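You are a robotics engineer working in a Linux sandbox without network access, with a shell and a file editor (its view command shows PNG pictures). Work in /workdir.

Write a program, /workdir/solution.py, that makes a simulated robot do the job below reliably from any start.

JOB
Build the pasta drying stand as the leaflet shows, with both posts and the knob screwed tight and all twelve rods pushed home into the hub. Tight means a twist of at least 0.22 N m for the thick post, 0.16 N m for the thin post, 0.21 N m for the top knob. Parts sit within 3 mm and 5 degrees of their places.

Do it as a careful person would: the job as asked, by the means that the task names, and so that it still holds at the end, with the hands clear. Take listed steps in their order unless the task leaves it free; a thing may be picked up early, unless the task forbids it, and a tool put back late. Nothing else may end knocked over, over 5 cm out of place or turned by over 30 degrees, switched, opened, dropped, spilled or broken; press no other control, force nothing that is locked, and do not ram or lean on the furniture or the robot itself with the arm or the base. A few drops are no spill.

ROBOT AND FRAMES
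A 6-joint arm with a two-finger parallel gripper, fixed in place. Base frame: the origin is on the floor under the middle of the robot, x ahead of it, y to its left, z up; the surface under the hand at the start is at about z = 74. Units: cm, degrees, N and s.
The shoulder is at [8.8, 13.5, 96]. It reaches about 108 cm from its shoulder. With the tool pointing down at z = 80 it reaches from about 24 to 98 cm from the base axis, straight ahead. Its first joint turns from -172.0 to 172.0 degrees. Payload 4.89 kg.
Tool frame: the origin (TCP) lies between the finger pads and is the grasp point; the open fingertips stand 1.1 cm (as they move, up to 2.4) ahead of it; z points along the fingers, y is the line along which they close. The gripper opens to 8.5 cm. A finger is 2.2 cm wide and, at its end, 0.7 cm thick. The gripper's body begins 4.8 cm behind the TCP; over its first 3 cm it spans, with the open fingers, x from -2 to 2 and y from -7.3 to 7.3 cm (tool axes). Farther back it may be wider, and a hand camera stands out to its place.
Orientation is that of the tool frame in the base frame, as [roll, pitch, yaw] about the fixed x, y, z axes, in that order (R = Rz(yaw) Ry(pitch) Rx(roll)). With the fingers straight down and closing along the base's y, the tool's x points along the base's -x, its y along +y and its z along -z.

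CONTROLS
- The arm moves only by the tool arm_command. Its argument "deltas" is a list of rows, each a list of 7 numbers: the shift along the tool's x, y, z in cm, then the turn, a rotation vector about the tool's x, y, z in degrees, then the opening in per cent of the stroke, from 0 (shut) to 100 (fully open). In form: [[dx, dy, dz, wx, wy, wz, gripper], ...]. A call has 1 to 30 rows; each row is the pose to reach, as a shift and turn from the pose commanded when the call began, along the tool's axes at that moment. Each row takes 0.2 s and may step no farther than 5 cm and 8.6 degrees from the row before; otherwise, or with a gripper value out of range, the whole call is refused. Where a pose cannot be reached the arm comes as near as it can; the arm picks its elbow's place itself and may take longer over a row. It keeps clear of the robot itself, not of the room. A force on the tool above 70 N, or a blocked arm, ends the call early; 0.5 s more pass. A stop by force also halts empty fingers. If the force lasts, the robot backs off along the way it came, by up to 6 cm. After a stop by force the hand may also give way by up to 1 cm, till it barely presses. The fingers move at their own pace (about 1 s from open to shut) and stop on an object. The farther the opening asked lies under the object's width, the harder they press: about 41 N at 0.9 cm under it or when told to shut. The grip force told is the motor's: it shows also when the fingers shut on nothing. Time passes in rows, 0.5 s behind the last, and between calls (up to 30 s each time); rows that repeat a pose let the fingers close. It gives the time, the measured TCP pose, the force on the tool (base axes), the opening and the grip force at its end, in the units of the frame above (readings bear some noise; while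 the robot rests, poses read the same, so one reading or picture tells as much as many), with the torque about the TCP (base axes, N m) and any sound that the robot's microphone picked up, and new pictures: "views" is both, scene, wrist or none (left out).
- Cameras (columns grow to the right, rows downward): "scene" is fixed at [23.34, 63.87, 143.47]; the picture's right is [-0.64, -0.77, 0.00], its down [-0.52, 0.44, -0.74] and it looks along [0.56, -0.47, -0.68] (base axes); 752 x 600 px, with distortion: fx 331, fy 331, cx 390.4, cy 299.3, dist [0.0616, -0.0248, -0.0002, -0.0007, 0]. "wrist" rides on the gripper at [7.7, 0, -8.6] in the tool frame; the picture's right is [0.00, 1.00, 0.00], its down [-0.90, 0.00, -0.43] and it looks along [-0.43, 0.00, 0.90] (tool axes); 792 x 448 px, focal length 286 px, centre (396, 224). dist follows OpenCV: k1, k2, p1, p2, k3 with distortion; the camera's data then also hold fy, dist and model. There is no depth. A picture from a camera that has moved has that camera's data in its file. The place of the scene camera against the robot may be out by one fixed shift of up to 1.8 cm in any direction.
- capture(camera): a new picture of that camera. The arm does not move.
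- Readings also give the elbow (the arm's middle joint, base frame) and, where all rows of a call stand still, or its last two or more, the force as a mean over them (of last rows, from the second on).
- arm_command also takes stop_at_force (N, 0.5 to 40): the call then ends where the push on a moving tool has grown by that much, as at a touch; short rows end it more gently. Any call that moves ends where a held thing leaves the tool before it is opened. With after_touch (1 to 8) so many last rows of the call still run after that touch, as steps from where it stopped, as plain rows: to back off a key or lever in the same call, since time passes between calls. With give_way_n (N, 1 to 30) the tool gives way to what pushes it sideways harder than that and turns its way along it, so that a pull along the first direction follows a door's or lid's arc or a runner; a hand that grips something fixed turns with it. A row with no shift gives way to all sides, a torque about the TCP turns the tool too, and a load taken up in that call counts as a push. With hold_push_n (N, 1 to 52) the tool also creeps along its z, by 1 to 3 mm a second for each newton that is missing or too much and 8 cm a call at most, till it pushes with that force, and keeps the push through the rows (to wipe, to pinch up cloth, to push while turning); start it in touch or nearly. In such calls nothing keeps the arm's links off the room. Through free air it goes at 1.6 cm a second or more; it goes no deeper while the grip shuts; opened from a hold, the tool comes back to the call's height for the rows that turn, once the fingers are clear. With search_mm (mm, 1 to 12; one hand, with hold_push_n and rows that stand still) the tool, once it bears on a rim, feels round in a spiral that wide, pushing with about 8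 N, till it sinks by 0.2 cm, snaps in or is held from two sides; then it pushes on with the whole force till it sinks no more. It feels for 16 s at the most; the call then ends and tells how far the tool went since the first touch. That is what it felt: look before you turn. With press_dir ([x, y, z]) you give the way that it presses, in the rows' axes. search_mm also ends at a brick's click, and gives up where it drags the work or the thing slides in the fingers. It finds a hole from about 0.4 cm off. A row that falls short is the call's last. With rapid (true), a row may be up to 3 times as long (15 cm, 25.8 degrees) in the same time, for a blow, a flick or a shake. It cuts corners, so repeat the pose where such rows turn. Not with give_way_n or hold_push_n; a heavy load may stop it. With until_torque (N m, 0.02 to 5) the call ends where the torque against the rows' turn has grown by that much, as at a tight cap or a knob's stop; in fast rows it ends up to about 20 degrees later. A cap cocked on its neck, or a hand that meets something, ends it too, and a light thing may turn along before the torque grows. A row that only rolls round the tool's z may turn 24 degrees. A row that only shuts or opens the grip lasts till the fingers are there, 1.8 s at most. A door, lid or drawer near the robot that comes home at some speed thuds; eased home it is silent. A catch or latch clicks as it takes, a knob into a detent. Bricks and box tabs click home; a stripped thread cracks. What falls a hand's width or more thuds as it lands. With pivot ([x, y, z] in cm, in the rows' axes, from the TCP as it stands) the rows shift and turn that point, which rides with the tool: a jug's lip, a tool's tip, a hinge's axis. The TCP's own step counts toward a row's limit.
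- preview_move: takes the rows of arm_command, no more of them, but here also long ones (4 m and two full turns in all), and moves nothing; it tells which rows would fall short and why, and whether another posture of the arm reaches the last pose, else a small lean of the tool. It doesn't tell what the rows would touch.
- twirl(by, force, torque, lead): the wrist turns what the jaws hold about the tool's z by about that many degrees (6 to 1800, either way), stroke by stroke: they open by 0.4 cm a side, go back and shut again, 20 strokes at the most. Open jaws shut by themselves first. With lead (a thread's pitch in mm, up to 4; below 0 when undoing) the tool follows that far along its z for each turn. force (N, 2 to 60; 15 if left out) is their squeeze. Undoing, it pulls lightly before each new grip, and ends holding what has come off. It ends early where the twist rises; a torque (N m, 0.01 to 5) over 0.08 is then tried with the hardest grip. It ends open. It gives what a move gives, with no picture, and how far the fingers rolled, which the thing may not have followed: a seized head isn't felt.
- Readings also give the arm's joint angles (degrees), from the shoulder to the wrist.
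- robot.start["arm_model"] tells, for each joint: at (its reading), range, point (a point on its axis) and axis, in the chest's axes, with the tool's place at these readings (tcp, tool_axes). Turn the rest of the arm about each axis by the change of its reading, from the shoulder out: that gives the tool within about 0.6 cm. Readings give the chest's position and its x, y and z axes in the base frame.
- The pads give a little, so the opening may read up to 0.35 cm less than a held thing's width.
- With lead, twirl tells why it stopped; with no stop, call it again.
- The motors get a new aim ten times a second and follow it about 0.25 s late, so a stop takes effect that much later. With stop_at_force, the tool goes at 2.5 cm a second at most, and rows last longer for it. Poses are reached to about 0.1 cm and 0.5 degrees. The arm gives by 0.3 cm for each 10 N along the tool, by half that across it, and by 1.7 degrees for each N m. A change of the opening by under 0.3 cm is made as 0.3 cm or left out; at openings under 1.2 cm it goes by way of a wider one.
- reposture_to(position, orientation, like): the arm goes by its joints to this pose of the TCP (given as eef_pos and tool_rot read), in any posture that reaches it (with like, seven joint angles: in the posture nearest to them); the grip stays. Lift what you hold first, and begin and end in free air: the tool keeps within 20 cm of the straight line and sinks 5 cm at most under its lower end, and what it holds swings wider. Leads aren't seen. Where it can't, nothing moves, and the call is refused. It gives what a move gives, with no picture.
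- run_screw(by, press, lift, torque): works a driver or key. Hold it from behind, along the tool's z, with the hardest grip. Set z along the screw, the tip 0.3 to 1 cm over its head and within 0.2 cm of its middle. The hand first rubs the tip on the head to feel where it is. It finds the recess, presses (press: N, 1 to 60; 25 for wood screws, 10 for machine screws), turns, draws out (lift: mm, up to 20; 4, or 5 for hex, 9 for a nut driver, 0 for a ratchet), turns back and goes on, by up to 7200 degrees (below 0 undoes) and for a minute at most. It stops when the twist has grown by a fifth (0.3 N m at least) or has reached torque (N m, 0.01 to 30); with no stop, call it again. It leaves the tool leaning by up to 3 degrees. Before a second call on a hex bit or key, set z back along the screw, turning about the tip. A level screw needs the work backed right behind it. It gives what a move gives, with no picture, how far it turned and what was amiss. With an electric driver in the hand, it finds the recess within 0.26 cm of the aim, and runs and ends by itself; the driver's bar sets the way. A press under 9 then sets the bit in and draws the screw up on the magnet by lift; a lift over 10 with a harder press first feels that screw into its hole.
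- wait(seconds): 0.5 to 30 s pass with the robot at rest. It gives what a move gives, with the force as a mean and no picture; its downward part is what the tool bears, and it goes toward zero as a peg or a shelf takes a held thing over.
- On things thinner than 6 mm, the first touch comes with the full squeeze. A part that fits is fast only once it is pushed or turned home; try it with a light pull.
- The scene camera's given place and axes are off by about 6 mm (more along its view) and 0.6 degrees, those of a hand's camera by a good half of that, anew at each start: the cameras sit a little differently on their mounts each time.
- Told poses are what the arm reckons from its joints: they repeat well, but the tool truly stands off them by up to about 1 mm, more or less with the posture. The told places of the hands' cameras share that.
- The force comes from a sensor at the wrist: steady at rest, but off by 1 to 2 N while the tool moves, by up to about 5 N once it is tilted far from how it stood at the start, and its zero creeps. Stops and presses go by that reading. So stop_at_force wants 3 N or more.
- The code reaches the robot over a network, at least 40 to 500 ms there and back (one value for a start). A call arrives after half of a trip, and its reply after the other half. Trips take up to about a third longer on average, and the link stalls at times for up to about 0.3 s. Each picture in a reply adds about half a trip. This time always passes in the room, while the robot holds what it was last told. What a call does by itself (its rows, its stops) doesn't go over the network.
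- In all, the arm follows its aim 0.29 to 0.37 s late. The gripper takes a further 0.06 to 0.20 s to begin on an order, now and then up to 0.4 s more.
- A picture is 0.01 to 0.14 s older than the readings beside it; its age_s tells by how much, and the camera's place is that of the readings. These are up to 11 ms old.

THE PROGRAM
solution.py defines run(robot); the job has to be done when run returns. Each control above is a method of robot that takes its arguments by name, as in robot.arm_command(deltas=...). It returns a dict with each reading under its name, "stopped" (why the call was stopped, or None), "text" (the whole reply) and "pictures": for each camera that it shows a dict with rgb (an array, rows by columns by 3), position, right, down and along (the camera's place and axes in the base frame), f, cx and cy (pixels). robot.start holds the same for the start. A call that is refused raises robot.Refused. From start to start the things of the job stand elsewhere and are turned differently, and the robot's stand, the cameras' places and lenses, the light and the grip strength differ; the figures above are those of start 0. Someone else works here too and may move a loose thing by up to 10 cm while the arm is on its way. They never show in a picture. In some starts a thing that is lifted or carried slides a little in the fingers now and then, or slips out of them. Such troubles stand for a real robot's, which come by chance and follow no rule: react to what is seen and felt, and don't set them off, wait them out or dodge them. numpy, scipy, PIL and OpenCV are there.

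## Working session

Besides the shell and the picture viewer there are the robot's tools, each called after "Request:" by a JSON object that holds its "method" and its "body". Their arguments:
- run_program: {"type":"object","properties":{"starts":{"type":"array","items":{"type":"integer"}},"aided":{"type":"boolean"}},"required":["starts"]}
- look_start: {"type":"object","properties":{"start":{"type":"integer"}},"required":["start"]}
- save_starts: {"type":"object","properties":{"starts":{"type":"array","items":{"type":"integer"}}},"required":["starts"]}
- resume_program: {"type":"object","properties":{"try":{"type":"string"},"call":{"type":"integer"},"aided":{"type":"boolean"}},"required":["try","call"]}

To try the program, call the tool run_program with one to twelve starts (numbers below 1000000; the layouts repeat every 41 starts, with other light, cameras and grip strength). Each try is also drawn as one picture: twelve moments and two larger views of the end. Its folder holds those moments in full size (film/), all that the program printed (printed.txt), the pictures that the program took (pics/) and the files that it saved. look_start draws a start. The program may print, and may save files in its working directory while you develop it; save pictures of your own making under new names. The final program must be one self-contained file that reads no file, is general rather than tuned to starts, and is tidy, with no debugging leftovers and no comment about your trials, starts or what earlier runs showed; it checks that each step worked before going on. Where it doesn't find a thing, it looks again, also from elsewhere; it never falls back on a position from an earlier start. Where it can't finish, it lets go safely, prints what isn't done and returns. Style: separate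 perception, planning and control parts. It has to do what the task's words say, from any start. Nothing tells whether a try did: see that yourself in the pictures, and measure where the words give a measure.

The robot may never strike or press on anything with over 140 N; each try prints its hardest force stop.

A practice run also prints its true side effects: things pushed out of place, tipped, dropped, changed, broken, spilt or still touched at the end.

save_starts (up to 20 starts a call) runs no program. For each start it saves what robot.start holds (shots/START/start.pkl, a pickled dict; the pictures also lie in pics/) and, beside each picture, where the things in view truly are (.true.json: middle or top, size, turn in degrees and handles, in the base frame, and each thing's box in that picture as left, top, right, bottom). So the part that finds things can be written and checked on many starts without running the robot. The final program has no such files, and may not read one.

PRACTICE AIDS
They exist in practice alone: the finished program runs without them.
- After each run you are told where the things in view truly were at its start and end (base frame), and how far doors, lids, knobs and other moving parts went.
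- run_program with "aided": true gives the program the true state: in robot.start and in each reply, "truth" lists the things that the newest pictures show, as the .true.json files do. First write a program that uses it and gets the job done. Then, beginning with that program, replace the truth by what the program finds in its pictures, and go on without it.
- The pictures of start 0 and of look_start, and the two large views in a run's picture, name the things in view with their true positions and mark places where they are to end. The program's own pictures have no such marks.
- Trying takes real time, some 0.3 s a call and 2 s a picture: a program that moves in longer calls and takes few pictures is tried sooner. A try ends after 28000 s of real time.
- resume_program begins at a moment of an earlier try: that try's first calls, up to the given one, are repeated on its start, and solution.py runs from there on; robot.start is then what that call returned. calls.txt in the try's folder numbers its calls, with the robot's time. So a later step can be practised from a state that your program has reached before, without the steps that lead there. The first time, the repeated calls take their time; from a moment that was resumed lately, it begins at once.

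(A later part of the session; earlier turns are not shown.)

```bash
cd /workdir; sed -n 360,710p src/50_job.py
```

```text
        """The tool pose, turned as little as may be, that has the held part at a target."""
        held, turns = self.load.now, self.arm.aim.R
        R = swing(turns @ held.axis, target.axis) @ turns
        return Pose(target.base - R @ held.base, R)

    def placing(self, target, lead):
        """The best tool pose that has the held part at a target; or None."""
        load = self.load
        plan = plan_placing(load.grasp, load.now, target, lead, self.scene.solids(rests=target.part is not ROD))
        return plan and plan[1]

    def hover(self, target, lead):
        """Brings the held part to a step before a target. Gives the tool pose at the target."""
        self.check_grip()
        pose = self.placing(target, lead)
        if pose is None:
            raise Mishap(f"the {target.part.name} cannot reach its place as it is held")
        self.go(pose.shifted(lead))
        return pose

    def present(self):
        """Brings the held part just before its place in the stand and gives the picture from there."""
        part, located = self.load.now.part, False
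        for _ in range(ATTEMPTS):
            self.hover(self.target(part), lead_of(self.target(part)))
            view = self.arm.look()
            if self.check_load(view) > 0.6:
                continue
            if located or self.stand_in_place(self.past_load(view)):
                return view
            self.locate_stand()
            located = True
        raise Mishap(f"the {part.name} keeps sliding in the fingers")

    def release(self, back=LET_GO):
        arm = self.arm
        arm.grip(self.load.grasp.opening)
        self.load = None
        arm.travel([backed_off(arm.aim, back)], 2)

    def set_down(self, place):
        """Lowers the held part at a place till it touches, and leaves it there."""
        pose = self.hover(place, LIFT)
        self.arm.feel([(pose.shifted(Z * 1.0), 0.4), (pose.shifted(-Z * 0.5), 0.15)], 4)
        self.check_grip()
        self.scene.loose.append(place)
        self.release(STANDOFF)

    def put_back(self):
        """Sets the held part down where it was taken from, or else at a roomy place."""
        thing = self.load.grasp.thing
        for place in (thing, *laid_at(thing, self.scene.roomy_spots(thing))):
            if self.placing(place, LIFT):
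                return self.set_down(place)
        raise Stuck(f"the {thing.part.name} cannot be set down")

    def shift(self, thing, limit=np.inf):
        """Moves a thing to a roomy place, if that is easy enough. Tells whether it did."""
        scene, part = self.scene, thing.part
        place = plan_shift(thing, self.target(part), scene.roomy_spots(thing), scene.solids(thing),
                           scene.solids_for(part), limit)
        if place:
            self.pick(thing, place)
            self.set_down(place)
        return bool(place)

    def make_handy(self, part):
        """Moves a part, or one that is in its way, if it would be hard to mount from where it lies."""
        scene, target = self.scene, self.scene.mounted(part)
        thing = (scene.all(part) or [self.seek(part)])[0]
        direct = plan_transfer(thing, target, lead_of(target), scene.solids_for(part))
        if direct:
            if direct.cost > (36 if thing.lying else 15) and part is not DISH:
                self.shift(thing, direct.cost - 5)
        elif not self.shift(thing):
            others = [other for other in scene.loose if other.part not in (part, ROD)]
            others = [other for other in others if norm(other.centre - thing.centre) < 15]
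            if not any(map(self.shift, sorted(others, key=lambda other: norm(other.centre - thing.centre)))):
                raise Stuck(f"the {part.name} is out of reach")
            self.make_handy(part)

    # ---- the stack ----------------------------------------------------------

    def mount(self, part):
        """Sets a part on the stand, screws it tight if it has a thread, and checks how it sits."""
        scene = self.scene
        if part not in scene.built:
            self.put_on(part)
        if part.twist and part not in scene.tight:
            self.screw(part)
        seen = self.inspect(scene.mounted(part))
        if seen is None:
            scene.take_off(part)
            raise Mishap(f"the {part.name} is not on the stand")
        if seen.base[2] > level(part) + 0.35:
            scene.tight.discard(part)
            raise Mishap(f"the {part.name} sits too high")

    def put_on(self, part):
        """Takes a part and lowers it over the stud on top of the stand."""
        arm, scene = self.arm, self.scene
        self.make_handy(part)
        self.pick(scene.all(part)[0])
        self.present()
        seated, stud = self.bringing(scene.mounted(part)), stud_end(part) - level(part)

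        def height():
            self.check_grip()
            return arm.pose.p[2] - seated.p[2]

        arm.travel([seated.shifted(Z * (stud + HOVER - 0.5))], 1)
        arm.feel([(seated.shifted(Z * (stud - 0.5)), 0.2)], 4)
        for bound in (height() > stud - 0.4, True, True, True):
            if bound:
                arm.search(-Z, 6)
            if height() > stud - 0.4:
                break
            down = Pose(flat(arm.aim.p) + Z * (seated.p[2] + part.thread), seated.R)
            legs = [(down.shifted(Z * 0.5), 0.4)] * int(height() > part.thread + 0.7)
            arm.feel(legs + [(down.shifted(-Z * 0.7), 0.15)], 4)
            if height() < part.thread + 0.35:
                scene.built.append(part)
                self.release()
                return
        arm.travel([arm.aim.shifted(Z * (stud + HOVER - height()))], 1)
        raise Mishap(f"the {part.name} did not go over the stud")

    def screw(self, part):
        """Runs a threaded part down stroke by stroke and tightens it."""
        arm, scene, width = self.arm, self.scene, 2 * part.radius
        place = scene.mounted(part).at(part.length + {THICK: 0.2, THIN: 2.1, KNOB: -0.6}[part])
        lowest, pinch = place[2] - 0.6, 0.35
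        start = Pose(place, rolled(place, -Z, np.array(-160.0)))
        before = way_out(start, width + 1.4, scene.solids())
        if before is None:
            raise Stuck(f"the {part.name} cannot be reached from above")
        self.go(before, width + 1.4)
        arm.feel([(start, 0.5)], 5)
        for _ in range(14):
            unloaded = arm.force
            arm.grip(width - pinch)
            if arm.squeeze < 12:
                pinch += 0.3
                arm.grip(width - pinch)
            if arm.squeeze < 12 or abs(arm.width - width) > 0.5:
                scene.take_off(part)
                raise Mishap(f"the {part.name} is not on its stud")
            arm.give_way(unloaded)
            place = arm.aim.p
            resists = arm.spin(160 - arm.roll, 0.6 * part.twist)
            if not resists:
                arm.give_way(unloaded)
                place = flat(arm.aim.p) + Z * max(arm.aim.p[2], lowest)
            arm.grip(width + 1.0)
            if resists:
                arm.roll_to(-70, place)
                if self.tighten(part):
                    scene.tight.add(part)
                    self.draw_back()
                    return
            arm.roll_to(-160, place)
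        raise Stuck(f"the {part.name} does not get tight")

    def tighten(self, part):
        """Turns on with a harder and harder grip, whose slip limits the twist. Tells whether it is tight."""
        arm, width = self.arm, 2 * part.radius
        unloaded, zero = arm.force, arm.twist
        for squeeze in (0.6, 0.85, 1.3, 1.3):
            arm.grip(width - squeeze)
            twists = []
            for _ in range(4):
                arm.give_way(unloaded)
                twists.append(arm.wrench(6) - zero)
            twist = sorted(twists)[-2]
            if not 0.3 < twist / part.twist < 1.35:
                break
        arm.grip(width + 1.4)
        return twist > 1.1 * part.twist

    # ---- the rods -----------------------------------------------------------

    def fill(self, count):
        """Sets rods in till so many are home."""
        while len(self.scene.filled) < count:
            self.pick(self.choose_rod())
            self.insert_rod()

    def choose_rod(self):
        """Gives the rod nearest the stand, for the hole next in the row that leaves the others most room."""
        scene = self.scene
        rods = sorted(scene.all(ROD) or [self.seek(ROD)], key=lambda rod: norm(rod.centre - scene.foot))
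        holes = {(hole + side) % RODS for hole in scene.filled for side in (1, -1)} - scene.filled or range(RODS)

        def crowding(hole):
            return sum(np.exp(-norm(flat(scene.rod_in(hole).at(ROD.length) - rod.centre)) / 5) for rod in rods)

        for rod, self.hole in product(rods, sorted(holes, key=crowding)):
            if self.plan(rod):
                return rod
        raise Stuck("no rod can be brought to the next hole")

    def line_up(self):
        """Brings the held rod before its hole. Gives the tool pose at which it will be home."""
        for _ in range(3):
            view, target = self.present(), self.target(ROD)
            left = np.cross(Z, target.axis)
            aside = hole_offset(view, target.at(HOLE_DEPTH), target.axis)
            if aside is None:
                return self.bringing(target)
            if abs(aside) < 0.4:
                tip = fit_held(view, self.load.now, IN_PINCH).base - self.load.now.base
                return self.bringing(target).shifted(left * (aside - left @ view.tool.R @ tip))
            self.scene.phase += np.degrees(aside / HUB.radius)
        raise Mishap("the hole is not where it should be")

    def insert_rod(self):
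        arm, home, out = self.arm, self.line_up(), self.target(ROD).axis
        for sideways, up in ROD_NUDGES:
            line = home.shifted(np.cross(Z, out) * sideways + Z * up)
            arm.travel([line.shifted(out * (HOLE_DEPTH + 0.3))], 1)
            unloaded = arm.force
            arm.ease(-out, 1.4, 0.05, 6)
            if self.push_home(home, out, unloaded):
                self.scene.filled.add(self.hole)
                self.release()
                return
            back = arm.aim.R @ self.load.now.axis * (HOLE_DEPTH + 0.6 - (arm.pose.p - home.p) @ out)
            arm.feel([(arm.aim.shifted(back), 0.15)], 10)
        arm.travel([home.shifted(out * (HOLE_DEPTH + HOVER))], 1)
        raise Mishap("the rod did not go into its hole")

    def push_home(self, home, out, unloaded):
        """Pushes on a held rod whose end is in its hole. Tells whether it bears on the bottom."""
        arm = self.arm

        def short():
            self.check_grip()
            return (arm.pose.p - home.p) @ out

        for _ in range(3):
            if not -1.2 < short() < HOLE_DEPTH - 0.5:
                break
            arm.ease(-out, max(short(), 0) + 0.4, 0.06, 4)
            if short() < 0.5 and arm.bear(-out, unloaded, 3) and short() < 0.35:
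                return True
        return False

    def check_rods(self):
        """Looks at the rods from above, pushes home any that stands out and replaces any that has gone."""
        scene = self.scene
        for _ in range(4):
            self.fill(RODS)
            views, proud = self.look_closely(scene.mounted(HUB).centre, 30, 3), {}
            for hole in range(RODS):
                place = scene.rod_in(hole)
                rod, support = fit_mounted(views, place, solids_of(scene.stand()[:len(STACK)]))
                if support < 0.45:
                    scene.filled.remove(hole)
                elif (rod.at(ROD.length) - place.at(ROD.length)) @ place.axis > 0.18:
                    proud[hole] = rod
            if len(scene.filled) == RODS and not proud:
                return
            for self.hole, rod in proud.items():
                self.press_in(rod)
        raise Stuck("a rod does not stay home")

    def press_in(self, rod):
        """Grips a rod that stands out of its hole and pushes it home."""
        scene, place = self.scene, self.target(ROD)
        scene.filled.remove(self.hole)
        scene.loose.append(rod)
        try:
            self.take(rod)
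            self.push_home(self.bringing(place), place.axis, self.arm.force)
        finally:
            scene.loose = [thing for thing in scene.loose if thing.apart(rod) > 3]
            scene.filled.add(self.hole)
            self.let_go()

    # ---- the whole ----------------------------------------------------------

    def persist(self, step, *arguments):
        """Runs a step, and again after a mishap."""
        for attempt in range(ATTEMPTS):
            try:
                if attempt:
                    self.recover()
                return step(*arguments)
            except Mishap as mishap:
                print(f"Trying again: {mishap}.")
        raise Stuck("a step failed again and again")

    def let_go(self):
        """Opens the fingers, unless they are open, and draws them back."""
        arm, load, self.load = self.arm, self.load, None
        if load or arm.opening < arm.width - 0.1:
            arm.grip(max(arm.width + 1.4, load.grasp.opening if load else 0))
        self.draw_back()

    def recover(self):
        """Frees the hand: puts back what it holds, or finds the part that it has lost."""
        scene, load, where = self.scene, self.load, self.arm.pose.p
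        if load and self.holds():
            self.put_back()
            return
        self.let_go()
        if load:
            part = load.now.part
            if norm(where - self.target(part).centre) > 14 or not self.inspect(self.target(part)):
                self.seek(part, where)
            elif part is ROD:
                scene.filled.add(self.hole)
            else:
                scene.built.append(part)

    def build(self):
        self.survey()
        self.persist(self.mount, DISH)
        for part in STACK[2:]:
            self.persist(self.make_handy, part)
        for part in STACK[2:]:
            self.persist(self.mount, part)
        self.persist(self.measure_holes)
        for count in range(1, RODS + 1):
            self.persist(self.fill, count)
        self.persist(self.check_rods)

    def withdraw(self):
        """Lets go of whatever is held, on the table if it can, and clears the work."""
        arm = self.arm
        try:
            if self.load and self.holds():
                self.put_back()
            self.let_go()
            self.go(overview(azimuth(arm.aim.p - BASE_AXIS), 48), STROKE)
        except (Mishap, Stuck, arm.robot.Refused) as trouble:
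            print(f"The hand could not be cleared: {trouble}.")


def run(robot):
    builder = Builder(robot)
    try:
        builder.build()
    except (Stuck, Mishap, robot.Refused) as trouble:
        print(f"Not finished, as {trouble}: {', '.join(builder.scene.missing())}.")
    builder.withdraw()
```

```bash
cd /workdir; cat src/20_perception.py
```

```text
# =============================================================================
# Perception
# =============================================================================

# Takes log RGB to tones: log brightness, log red/green and log blue/green.
MIX = np.array([[1 / 3, 1, 0], [1 / 3, -1, -1], [1 / 3, 0, 1]], np.float32)
# Mean and spread of each colour's tones, against those of the table top.
COLOURS = {
    "table": ((-0.10, 0.00, 0.00), (0.22, 0.03, 0.04)),
    "white": ((0.45, 0.035, -0.01), (0.16, 0.03, 0.04)),
    "dark": ((-1.00, 0.04, -0.02), (0.30, 0.06, 0.06)),
    "tile": ((0.00, 0.26, -0.11), (0.30, 0.05, 0.04)),
    "blue": ((-0.30, -0.27, 0.44), (0.35, 0.10, 0.13)),
    "red": ((-0.35, 0.80, -0.07), (0.40, 0.20, 0.08)),
    "brass": ((-0.30, 0.26, -0.62), (0.50, 0.08, 0.15)),
    "wood": ((-0.35, 0.32, -0.32), (0.35, 0.06, 0.08)),
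    "beige": ((0.18, 0.16, -0.23), (0.24, 0.035, 0.055)),
}
# The thick post's dark wood takes in the other browns, as its sheen and shade do.
WALNUT = ((-0.85, 0.32, -0.17), (0.45, 0.08, 0.13))

# How far a thing may be from where it is expected: shifts in cm, then turns in degrees.
ON_TABLE = np.array([3, 3, 0.02, 0.1, 0.1, 20])
ON_STUD = np.array([0.3, 0.3, 0.5, 0.3, 0.3, 0.3])
ANYHOW = np.array([3, 3, 1, 10, 10, 20])
IN_HOLE = np.array([0.1, 0.1, 1, 3, 3, 0.1])
IN_FINGERS = np.array([0.5, 0.03, 0.5, 0.3, 2, 0.3])
IN_PINCH = np.array([1, 0.3, 1, 3, 10, 5])
MOUNT_SLACK = np.array([0.4, 0.4, 0.6, 0.4, 0.4, 0.4])


def sample(image, pixels):
    return map_coordinates(image, [pixels[..., 1], pixels[..., 0]], np.float32, order=1, mode="nearest")


def tones_of(rgb):
    return np.log(rgb + 6) @ MIX


def colour_shares(tones):
    """For each colour, an image of the belief, from 0 to 255, that a pixel has it."""
    def weight(mean, spread):
        distance = (((tones - np.float32(mean)) / np.float32(spread)) ** 2).sum(axis=2)
        return (1 + distance / 8) ** -5.5 / float(np.prod(spread))

    weights, walnut = {name: weight(*model) for name, model in COLOURS.items()}, weight(*WALNUT)
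    total = sum(weights.values())
    shares = {name: w / total for name, w in weights.items()}
    shares["walnut"] = (walnut + weights["wood"] + weights["tile"]) / (walnut + total)
    return {name: (255 * share).astype(np.uint8) for name, share in shares.items()}


class Camera:
    """What all wrist pictures share: the mount's error and the light's colour on the table."""

    def __init__(self):
        self.error = np.zeros(6)
        self.tint = None

    def table_colour(self, tones):
        """The table's tone in one picture, taken from its smooth, grey areas."""
        smooth = cv2.GaussianBlur(tones[..., 0], (0, 0), 1.5)
        rough = cv2.blur(abs(cv2.Laplacian(smooth, -1)), (15, 15))
        calm = tones[:250:2, ::2][rough[:250:2, ::2] < 0.008]
        tint = np.zeros(2) if self.tint is None else self.tint
        grey = calm
        for width in (0.2, 0.08, 0.04) if self.tint is None else (0.04,):
            near = calm[abs(calm[:, 1:] - tint).max(axis=1) < width]
            if len(near) > 500:
                grey, tint = near, np.median(near[:, 1:], axis=0)
        if len(grey) == 0:
            grey = tones.reshape(-1, 3)
        return np.array([np.percentile(grey[:, 0], 45), *(tint if self.tint is None else self.tint)])


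class View:
    """One wrist picture, with where it was taken from."""

    def __init__(self, picture, tool, opening, camera):
        self.camera, self.tool = camera, tool
        self.told = Pose(np.array(picture["position"], float),
                         np.column_stack([picture[k] for k in ("right", "down", "along")]))
        self.focal, self.middle = picture["f"], np.array([picture["cx"], picture["cy"]])
        rgb = cv2.GaussianBlur(np.asarray(picture["rgb"], np.float32), (0, 0), 0.7)
        self.size = np.array(rgb.shape[1::-1])
        self.planes = cv2.split(np.rint(rgb).astype(np.uint8))
        tones = tones_of(rgb)
        self.table = camera.table_colour(tones)
        self.shares = colour_shares(tones - np.float32(self.table))
        self.hand = [box(tool, *spans) for spans in finger_boxes(opening)]
        self.hand.append(box(tool, (-2, 2), (-7.3, 7.3), (-9, -5.4)))

    @property
    def pose(self):
        return self.told @ small_motion(self.camera.error)

    def project(self, points):
        q = self.pose.local(points)
        return self.middle + self.focal * q[..., :2] / np.maximum(q[..., 2:], 0.01)

    def sees(self, points, solids=()):
        (u, v), eye = np.moveaxis(self.project(points), -1, 0), self.pose.p
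        seen = (u > 2) & (u < self.size[0] - 3) & (v > 2) & (v < self.size[1] - 3)
        framed = points[seen]
        seen[seen] = ~np.any([solid.hides(eye, framed) for solid in (*self.hand, *solids)], axis=0)
        return seen

    def colour_at(self, colour, points):
        u, v = np.moveaxis(np.clip(np.rint(self.project(points)), 0, self.size - 1).astype(int), -1, 0)
        return self.shares[colour][v, u] / 255

    def rgb_at(self, pixels):
        return np.stack([sample(plane, pixels) for plane in self.planes], axis=-1)

    def brightness_at(self, points):
        return tones_of(self.rgb_at(self.project(points)))[..., 0]

    def signal_at(self, pixels):
        """Brightness and two colour differences, in units of the table's brightness."""
        return self.rgb_at(pixels) @ (MIX * [1, 1.5, 1.5]) / np.exp(self.table[0])


# ---- finding things by colour and shape -------------------------------------

def grid(middle, reach, step):
    """Points on the table within a distance of a place."""
    ticks = np.arange(-reach, reach + step / 2, step)
    offsets = np.stack([*np.meshgrid(ticks, ticks), np.zeros((len(ticks),) * 2)], axis=-1).reshape(-1, 3)
    return flat(middle) + Z * TABLE + offsets[norm(offsets, axis=1) <= reach]


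def colour_seen(views, colour, points, solids=()):
    """The mean belief in a colour at points, over the views that see them; 0 if none does."""
    total, count = np.zeros((2, *points.shape[:-1]))
    for view in views:
        seen = view.sees(points, solids)
        total += seen * view.colour_at(colour, points)
        count += seen
    return total / np.maximum(count, 1)


def contrast(views, colour, probes, solids):
    """How much more of a colour each candidate has just inside its outline than just outside."""
    total = weight = 0
    for view in views:
        inner, outer = probes(view.pose.p)
        seen = view.sees(inner, solids) & view.sees(outer, solids)
        gain = seen * (view.colour_at(colour, inner) - view.colour_at(colour, outer))
        trust = seen.mean(axis=-1) ** 3
        total = total + trust * gain.sum(axis=-1) / np.maximum(seen.sum(axis=-1), 1)
        weight = weight + trust
    return total / np.maximum(weight, 0.5)


def cylinder_outline(eye, centres, axes, length, radius, sides):
    """Points round the outlines of many cylinders as seen from an eye."""
    sight = centres - eye
    side = unit(np.cross(axes, sight))
    front = np.cross(side, axes) * -np.sign(dot(axes, sight) + 1e-9)[:, None]
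    arc = np.radians([30, 70, 110, 150])
    flank = np.linspace(-0.8, 0.8, sides)
    around = np.concatenate([arc, -arc, np.zeros(sides), np.full(sides, np.pi)])[:, None]
    along = np.concatenate([np.ones(4), -np.ones(4), flank, flank])[:, None]
    return (centres[:, None] + axes[:, None] * along * length / 2
            + radius * (side[:, None] * np.cos(around) + front[:, None] * np.sin(around)))


def likeness(views, part, centres, axes, solids=()):
    """How well the pictures show the part at each of many places."""
    gap, sides = np.clip(0.25 * part.radius, 0.3, 0.8), int(part.length / 2) + 1

    def probes(some, eye):
        return [cylinder_outline(eye, centres[some], axes[some], part.length + 2 * grow, part.radius + grow, sides)
                for grow in (-gap, gap)]

    batches = [slice(i, i + 2000) for i in range(0, len(centres), 2000)]
    return np.concatenate([[], *(contrast(views, part.colour, partial(probes, some), solids) for some in batches)])


def candidates(views, part, area, height, lying, solids=(), most=1):
    """The likeliest places of a part whose middle is at a height over the area."""
    centres = area + Z * height
    probes = heading(np.arange(0, 360, 90)) * 0.85 * part.radius if part.radius > 6 else np.zeros((1, 3))
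    centres = centres[colour_seen(views, part.colour, centres[:, None] + probes, solids).mean(axis=1) > 0.3]
    if lying:
        centres, axes = lines_through(centres, part)
    else:
        for sign in (1, -1) if part.radius < 6 else ():
            centres = centres[colour_seen(views, part.colour, centres + sign * 0.4 * part.length * Z, solids) > 0.3]
        axes = np.tile(Z, (len(centres), 1))
    scores, found = likeness(views, part, centres, axes, solids), []
    while len(found) < most and np.any(scores > 0.35):
        best = scores.argmax()
        found.append(Thing.about(part, centres[best], axes[best]))
        scores[found[-1].solids()[0].distance(centres) < 0.4] = 0
    return found


def lines_through(spots, part):
    """The middles and directions of level lines, as long as a part, that run through the spots."""
    tree, ways = KDTree(spots), heading(np.arange(0, 180, min(15, 50 * part.radius / part.length)))
    centres, axes = np.repeat(spots, len(ways), axis=0), np.tile(ways, (len(spots), 1))
    gaps = np.zeros(len(centres))
    for share in (0.42, -0.42, 0.14, -0.14, 0.28, -0.28, 0.35, -0.35):
        gaps += tree.query(centres + share * part.length * axes, distance_upper_bound=0.4)[0] > 0.4
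        centres, axes, gaps = centres[gaps < 2], axes[gaps < 2], gaps[gaps < 2]
    return centres, axes


def find_table(views, near):
    """The frame in the middle of the table top, x pointing away from the robot."""
    ticks = np.arange(-130, 131.0)
    cells = np.stack([*np.meshgrid(ticks, ticks, indexing="ij"), np.zeros((len(ticks),) * 2)], axis=-1)
    middle = flat(near) + Z * TABLE
    top = colour_seen(views, "table", cells + middle).astype(np.float32)
    size, best = np.array(TABLE_SIZE[::-1], int), (-np.inf, None)
    for yaw in azimuth(near) + np.arange(-80, 80, 1.0):
        turned = sample(top, (cells @ turn(Z * yaw).T)[..., 1::-1] - ticks[0])
        inner, whole, outer = (cv2.boxFilter(turned, -1, tuple(map(int, size + grow)), normalize=False)
                               for grow in (-5, 1, 7))
        score = (whole - inner) - (outer - whole)
        cell = np.unravel_index(score.argmax(), score.shape)
        best = max(best, (score[cell], upright(upright(middle, yaw).world(cells[cell]), yaw)), key=lambda b: b[0])
    return best[1]


def find_leaflet(views, area):
    """The frame on the leaflet's lower edge, or None."""
    slope = np.array([np.sin(np.radians(LEAFLET_LEAN)), 0, np.cos(np.radians(LEAFLET_LEAN))])
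    spots = area[colour_seen(views, "white", area + Z * 0.5) > 0.3]
    yaws = np.arange(0, 360, 2.0)
    spots, backs = np.repeat(spots, len(yaws), axis=0), np.tile(heading(yaws), (len(spots), 1))

    def on_sheet(sideways, up):
        return (spots[:, None] + np.cross(Z, backs)[:, None] * np.array(sideways)[:, None]
                + (backs * slope[0] + Z * slope[2])[:, None] * np.array(up)[:, None])

    for sideways, up, colour in ((19, 0.8, "white"), (-19, 0.8, "white"), (0, -2.5, "table")):
        keep = colour_seen(views, colour, on_sheet([sideways], [up])[:, 0]) > 0.3
        spots, backs = spots[keep], backs[keep]
    if len(spots) == 0:
        return None
    edge, rise = np.linspace(-19, 19, 9), np.linspace(2, LEAFLET_SLANT - 3, 6)

    def border(grow):
        flank = np.full(6, LEAFLET_WIDTH / 2 + grow)
        return on_sheet([*edge, *flank, *-flank], [*np.full(9, -grow), *rise, *rise])

    scores = contrast(views, "white", lambda eye: (border(-0.6), border(0.8)), ())
    best = scores.argmax()
    return upright(spots[best], azimuth(backs[best])) if scores[best] > 0.4 else None


# ---- measuring things by their edges ----------------------------------------

def outline(view, thing):
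    """Points on a thing's visible outline and bore, with their outward normals in the picture."""
    frame, solids, pieces = thing.frame, thing.solids(), []
    circle = heading(np.arange(0, 360, 7.5))
    for i, lump in enumerate(thing.part.lumps):
        rings = np.vstack([circle * r + Z * h for h, r in lump])
        pieces.append((rings, 1, solids[:i] + solids[i + 1:len(thing.part.lumps)]))
    if thing.part.hole:
        pieces.append((circle * thing.part.hole[1] + Z * thing.part.hole[0], -1, []))
    points, normals = [np.zeros((0, 3))], [np.zeros((0, 2))]
    for rings, outward, own in pieces:
        rings = frame.world(rings)
        rings = rings[view.pose.local(rings)[:, 2] > 1]
        if len(rings) < 3:
            continue
        pixels = view.project(rings)
        hull = cv2.convexHull(pixels.astype(np.float32), returnPoints=False)[:, 0]
        hull = np.append(hull, hull[0])
        steps = np.diff(pixels[hull], axis=0)
        run = np.append(0, np.cumsum(norm(steps, axis=1)))
        marks = np.linspace(0, run[-1], int(np.clip(run[-1] / 3, 12, 150)), endpoint=False)
        spots = np.column_stack([np.interp(marks, run, c) for c in rings[hull].T])
        along = unit(steps[np.searchsorted(run, marks, "right") - 1])
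        seen = view.sees(spots, own)
        points.append(spots[seen])
        normals.append(outward * along[seen, ::-1] * [1, -1])
    return np.vstack(points), np.vstack(normals)


@dataclass
class Edges:
    """Where a picture shows edges near a thing's outline."""
    points: np.ndarray     # on the outline
    slopes: np.ndarray     # pixels along the normal for each cm that a point moves
    offsets: np.ndarray    # pixels from the outline to the edge
    weights: np.ndarray

    def rows(self, frame):
        """How the outline's offsets change with a small motion in a frame."""
        twist = np.radians(np.cross(self.points - frame.p, self.slopes))
        return np.hstack([self.slopes @ frame.R, twist @ frame.R])

    @property
    def met(self):
        """Which points of the outline lie on an edge of the right colour."""
        return (abs(self.offsets) < np.maximum(1.2, 0.09 * norm(self.slopes, axis=1))) & (self.weights > 0.25)

    def support(self):
        return self.met.sum() / max(len(self.met), 12)


def find_edges(view, thing, reach, solids=()):
    """Looks across the outline, up to reach cm to either side, for the part's edge."""
    points, normals = outline(view, thing)
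    seen = view.sees(points, solids)
    points, normals = points[seen], normals[seen]
    pose, pixels = view.pose, view.project(points)
    scale = view.focal / pose.local(points)[:, 2:]
    slopes = scale * np.column_stack([normals, -dot(normals, pixels - view.middle) / view.focal]) @ pose.R.T
    width = np.maximum(reach * scale, 2.0)
    span = np.ceil(width.max(initial=0)) + 4
    steps = np.arange(-span, span + 0.25, 0.5)
    lines = pixels[:, None] + normals[:, None] * steps[:, None]
    change = 2 * norm(gaussian_filter1d(view.signal_at(lines), 1.4, axis=1, order=1), axis=-1)
    own = gaussian_filter1d(sample(view.shares[thing.part.colour], lines) / 255, 1.5, axis=1)
    inside, outside = np.roll(own, 5, axis=1), np.roll(own, -5, axis=1)
    merit = np.minimum(change / 0.05, 1) * (0.4 * inside + 0.6 * np.maximum(inside - outside, 0) + 0.05)
    peaks = (change >= np.roll(change, 1, axis=1)) & (change > np.roll(change, -1, axis=1))
    merit *= peaks & (abs(steps) <= width)
    best = np.argmax(merit * np.sqrt(change) * (1 - 0.4 * (steps / width) ** 2), axis=1)
    i, best = np.arange(len(best)), np.clip(best, 1, len(steps) - 2)
    before, peak, after = (change[i, best + k] for k in (-1, 0, 1))
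    shift = 0.5 * (after - before) / np.maximum(2 * peak - before - after, 1e-9)
    return Edges(points, slopes, steps[best] + 0.5 * np.clip(shift, -1, 1), merit[i, best])


def agreement(view, thing, solids=()):
    """A thing's support if each way that its outline faces counts alike, a rod's ends as much as its sides."""
    edges = find_edges(view, thing, 0.15, solids)
    ways = unit(edges.slopes)
    shares = 1 / np.maximum((ways @ ways.T > 0.85).sum(axis=1), 5)
    return shares @ edges.met / max(shares.sum(), 1)


def robust_step(rows, offsets, weights, x, slack):
    """A least-squares step that discounts stray edges and keeps x within its slack."""
    step = np.zeros(len(x))
    for scale in (8, 4, 2, 1, 0.7, 0.5, 0.5):
        w = weights / (1 + ((offsets - rows @ step) / scale) ** 2) / 2
        step = np.linalg.solve((rows.T * w) @ rows + np.diag(slack ** -2.0),
                               (rows.T * w) @ offsets - x / slack ** 2)
    return step


def fit(views, thing, slack, solids=(), frame=None, reach=0.8):
    """Moves a thing, within its slack in a frame, onto the pictures' edges. Gives its support too."""
    frame = frame or upright(thing.centre)
    x = np.zeros(6)
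    for narrowing in (1, 0.5, 0.25, 0.15, 0.15):
        moved = thing.moved(frame @ small_motion(x) @ frame.inverse())
        found = [find_edges(view, moved, reach * narrowing, solids) for view in views]
        edges = Edges(*(np.concatenate(c) for c in zip(*(vars(e).values() for e in found))))
        pivot = frame.shifted(frame.R @ x[:3])
        x = x + robust_step(edges.rows(pivot), edges.offsets, edges.weights, x, slack)
    return thing.moved(frame @ small_motion(x) @ frame.inverse()), edges.support()


def fit_loose(view, guess, solids):
    """Fits a part that rests on or over the table, if it lies also farther along its axis. Gives its support too."""
    fits = [fit([view], guess.slid(by), ON_TABLE, solids) for by in ((0, 1.2, -1.2) if guess.lying else (0,))]
    return max(fits, key=lambda f: agreement(view, f[0], solids))


def fit_mounted(views, place, solids):
    """Fits a part on its stud or in its hole, where it may stand out a little. Gives its support too."""
    slack, frame = IN_HOLE if place.part is ROD else ON_STUD, place.slid(HOLE_DEPTH / 2).frame
    fits = [fit(views, place.slid(by), slack, solids, frame, 0.6) for by in (0, 0.8, 1.6)]
    return max(fits, key=lambda f: f[1])


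def calibrate(camera, views, things, solids=()):
    """Finds the camera mount's error from upright things seen in several views; refines them too."""
    slack = np.concatenate([MOUNT_SLACK, np.full(2 * len(things), 5.0)])
    for reach in (1.5, 0.8, 0.4, 0.2, 0.15):
        rows, offsets, weights = [], [], []
        for view, (i, thing) in product(views, enumerate(things)):
            edges = find_edges(view, thing, reach, solids)
            block = np.zeros((len(edges.offsets), len(slack)))
            block[:, :6] = -edges.rows(view.pose)
            block[:, 6 + 2 * i:8 + 2 * i] = edges.slopes[:, :2]
            rows.append(block)
            offsets.append(edges.offsets)
            weights.append(edges.weights)
        x = np.concatenate([camera.error, np.zeros(2 * len(things))])
        step = robust_step(np.vstack(rows), np.concatenate(offsets), np.concatenate(weights), x, slack)
        camera.error = camera.error + step[:6]
        things = [replace(t, base=t.base + [*d, 0]) for t, d in zip(things, step[6:].reshape(-1, 2))]
    return things


def stud_contrast(views, thing, solids=()):
    """How strongly something stands out where the thing's stud should be."""
    spots = thing.base + thing.axis * np.linspace(thing.part.length + 0.3, thing.part.stud - 0.2, 8)[:, None]
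    side, strengths = across(thing.axis)[0], [0.0]
    for view in views:
        seen = spots[view.sees(spots, [*solids, thing.solids()[0]])]
        lines = view.signal_at(view.project(seen[:, None] + side * np.arange(-0.7, 0.8, 0.1)[:, None]))[..., 0]
        strengths.extend(abs(np.diff(lines, 2)).sum(axis=1))
    return np.mean(strengths)


def right_way_round(views, thing, solids=()):
    """Tells the top end of a lying part from its bottom."""
    both = (thing, thing.reversed())
    if thing.part.stud:
        return max(both, key=lambda t: stud_contrast(views, t, solids))
    if thing.part is KNOB:
        return max((fit(views, t, ON_TABLE, solids, reach=0.5) for t in both), key=lambda f: f[1])[0]
    return thing


def find_parts(views, part, area, solids=(), most=1, fallen=False):
    """Looks for loose parts in every way that they can rest on the table or, if fallen, on low things."""
    stances = [(part.length / 2, False)] if part is not ROD else [(REST_HEIGHT, True)]
    if part.radius < 2:
        stances.append((part.radius, True))
    if fallen:
        stances += [(height + rise, lying) for height, lying in stances for rise in (1.2, 2.5)]
    fits = [fit(views, guess, ANYHOW if fallen else ON_TABLE, solids) for height, lying in stances
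            for guess in candidates(views, part, area, height, lying, solids, most + 1)]
    found = []
    for thing, support in sorted(fits, key=lambda f: -f[1]):
        if support > 0.55 and all(other.solids()[0].distance(thing.centre) > 0.4 for other in found):
            found.append(right_way_round(views, thing, solids) if thing.lying else thing)
    return found[:most]


def hole_phase(views, hub, solids=()):
    """The azimuth of one of the hub's side holes, from the dark spots round its rim; or None."""
    angles, wave = np.arange(0, 360, 0.5), 0
    ways = heading(angles)
    for view in views:
        spots = hub.base + ways * HUB.radius + Z * (HOLE_HEIGHT + np.array([-0.25, 0, 0.25]))[:, None, None]
        tone = view.brightness_at(spots).mean(axis=0)
        tone = tone - gaussian_filter1d(tone, 30, mode="wrap")
        aside = wrap(angles - azimuth(view.pose.p - hub.base))
        window = np.cos(np.radians(2 * aside)) ** 2 * (abs(aside) < 45) * view.sees(spots[1], solids)
        wave -= np.sum(window * tone * np.exp(1j * np.radians(RODS * angles))) / max(window.sum(), 30)
    return np.degrees(np.angle(wave)) / RODS if abs(wave) > 0.1 * len(views) else None


def hole_offset(view, mouth, out):
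    """How far to the left of its expected place a hole in the hub's rim is seen; or None."""
    plane = np.array([np.cross(Z, out), Z])
    shifts = np.array(list(product(np.arange(-1.2, 1.21, 0.02), np.arange(-0.3, 0.31, 0.05))))
    rays = heading(np.linspace(-10, 190, 15))[:, :2] @ plane
    inner, outer = (view.brightness_at(mouth + (shifts @ plane)[:, None] + rays * radius)
                    for radius in (HOLE_RADIUS - 0.07, HOLE_RADIUS + 0.07))
    scores = np.sort(outer - inner, axis=1)[:, :10].mean(axis=1)
    facing = unit(view.pose.p - mouth) @ out > 0.4
    return shifts[scores.argmax(), 0] if facing and scores.max() > 0.25 else None


def fit_held(view, guess, slack=None):
    """Fits a held part, given and returned in the tool frame."""
    if slack is None:
        slack = IN_PINCH if guess.part is DISH else IN_FINGERS
    return fit([view], guess.moved(view.tool), slack, frame=view.tool @ PADS, reach=0.6)[0].moved(view.tool.inverse())


def held_agreement(view, held):
    return agreement(view, held.moved(view.tool))


def refit_held(view, before):
    """Finds a held part again, however it may have slid between the pads; or None."""
    steps = np.arange(-2, 2.1, 0.25)
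    slides = [before.moved(view.tool @ PADS @ small_motion(np.array([x, 0, z, 0, tip, 0])) @ PADS.inverse())
              for x, z, tip in product(steps, steps, range(-40, 41, 5))]
    scores = likeness([view], before.part, *np.array([(t.centre, t.axis) for t in slides]).swapaxes(0, 1))
    near, far = fit_held(view, before), fit_held(view, slides[scores.argmax()].moved(view.tool.inverse()))
    seems = far if held_agreement(view, far) > held_agreement(view, near) + 0.15 else near
    if held_agreement(view, seems) < 0.35:
        return None
    eye, ends = view.tool.local(view.pose.p), [(before.at(h), seems.at(h)) for h in (0, seems.part.length)]
    return seems if any(norm(np.cross(unit(a - eye), b - a)) > 0.12 for a, b in ends) else before
```

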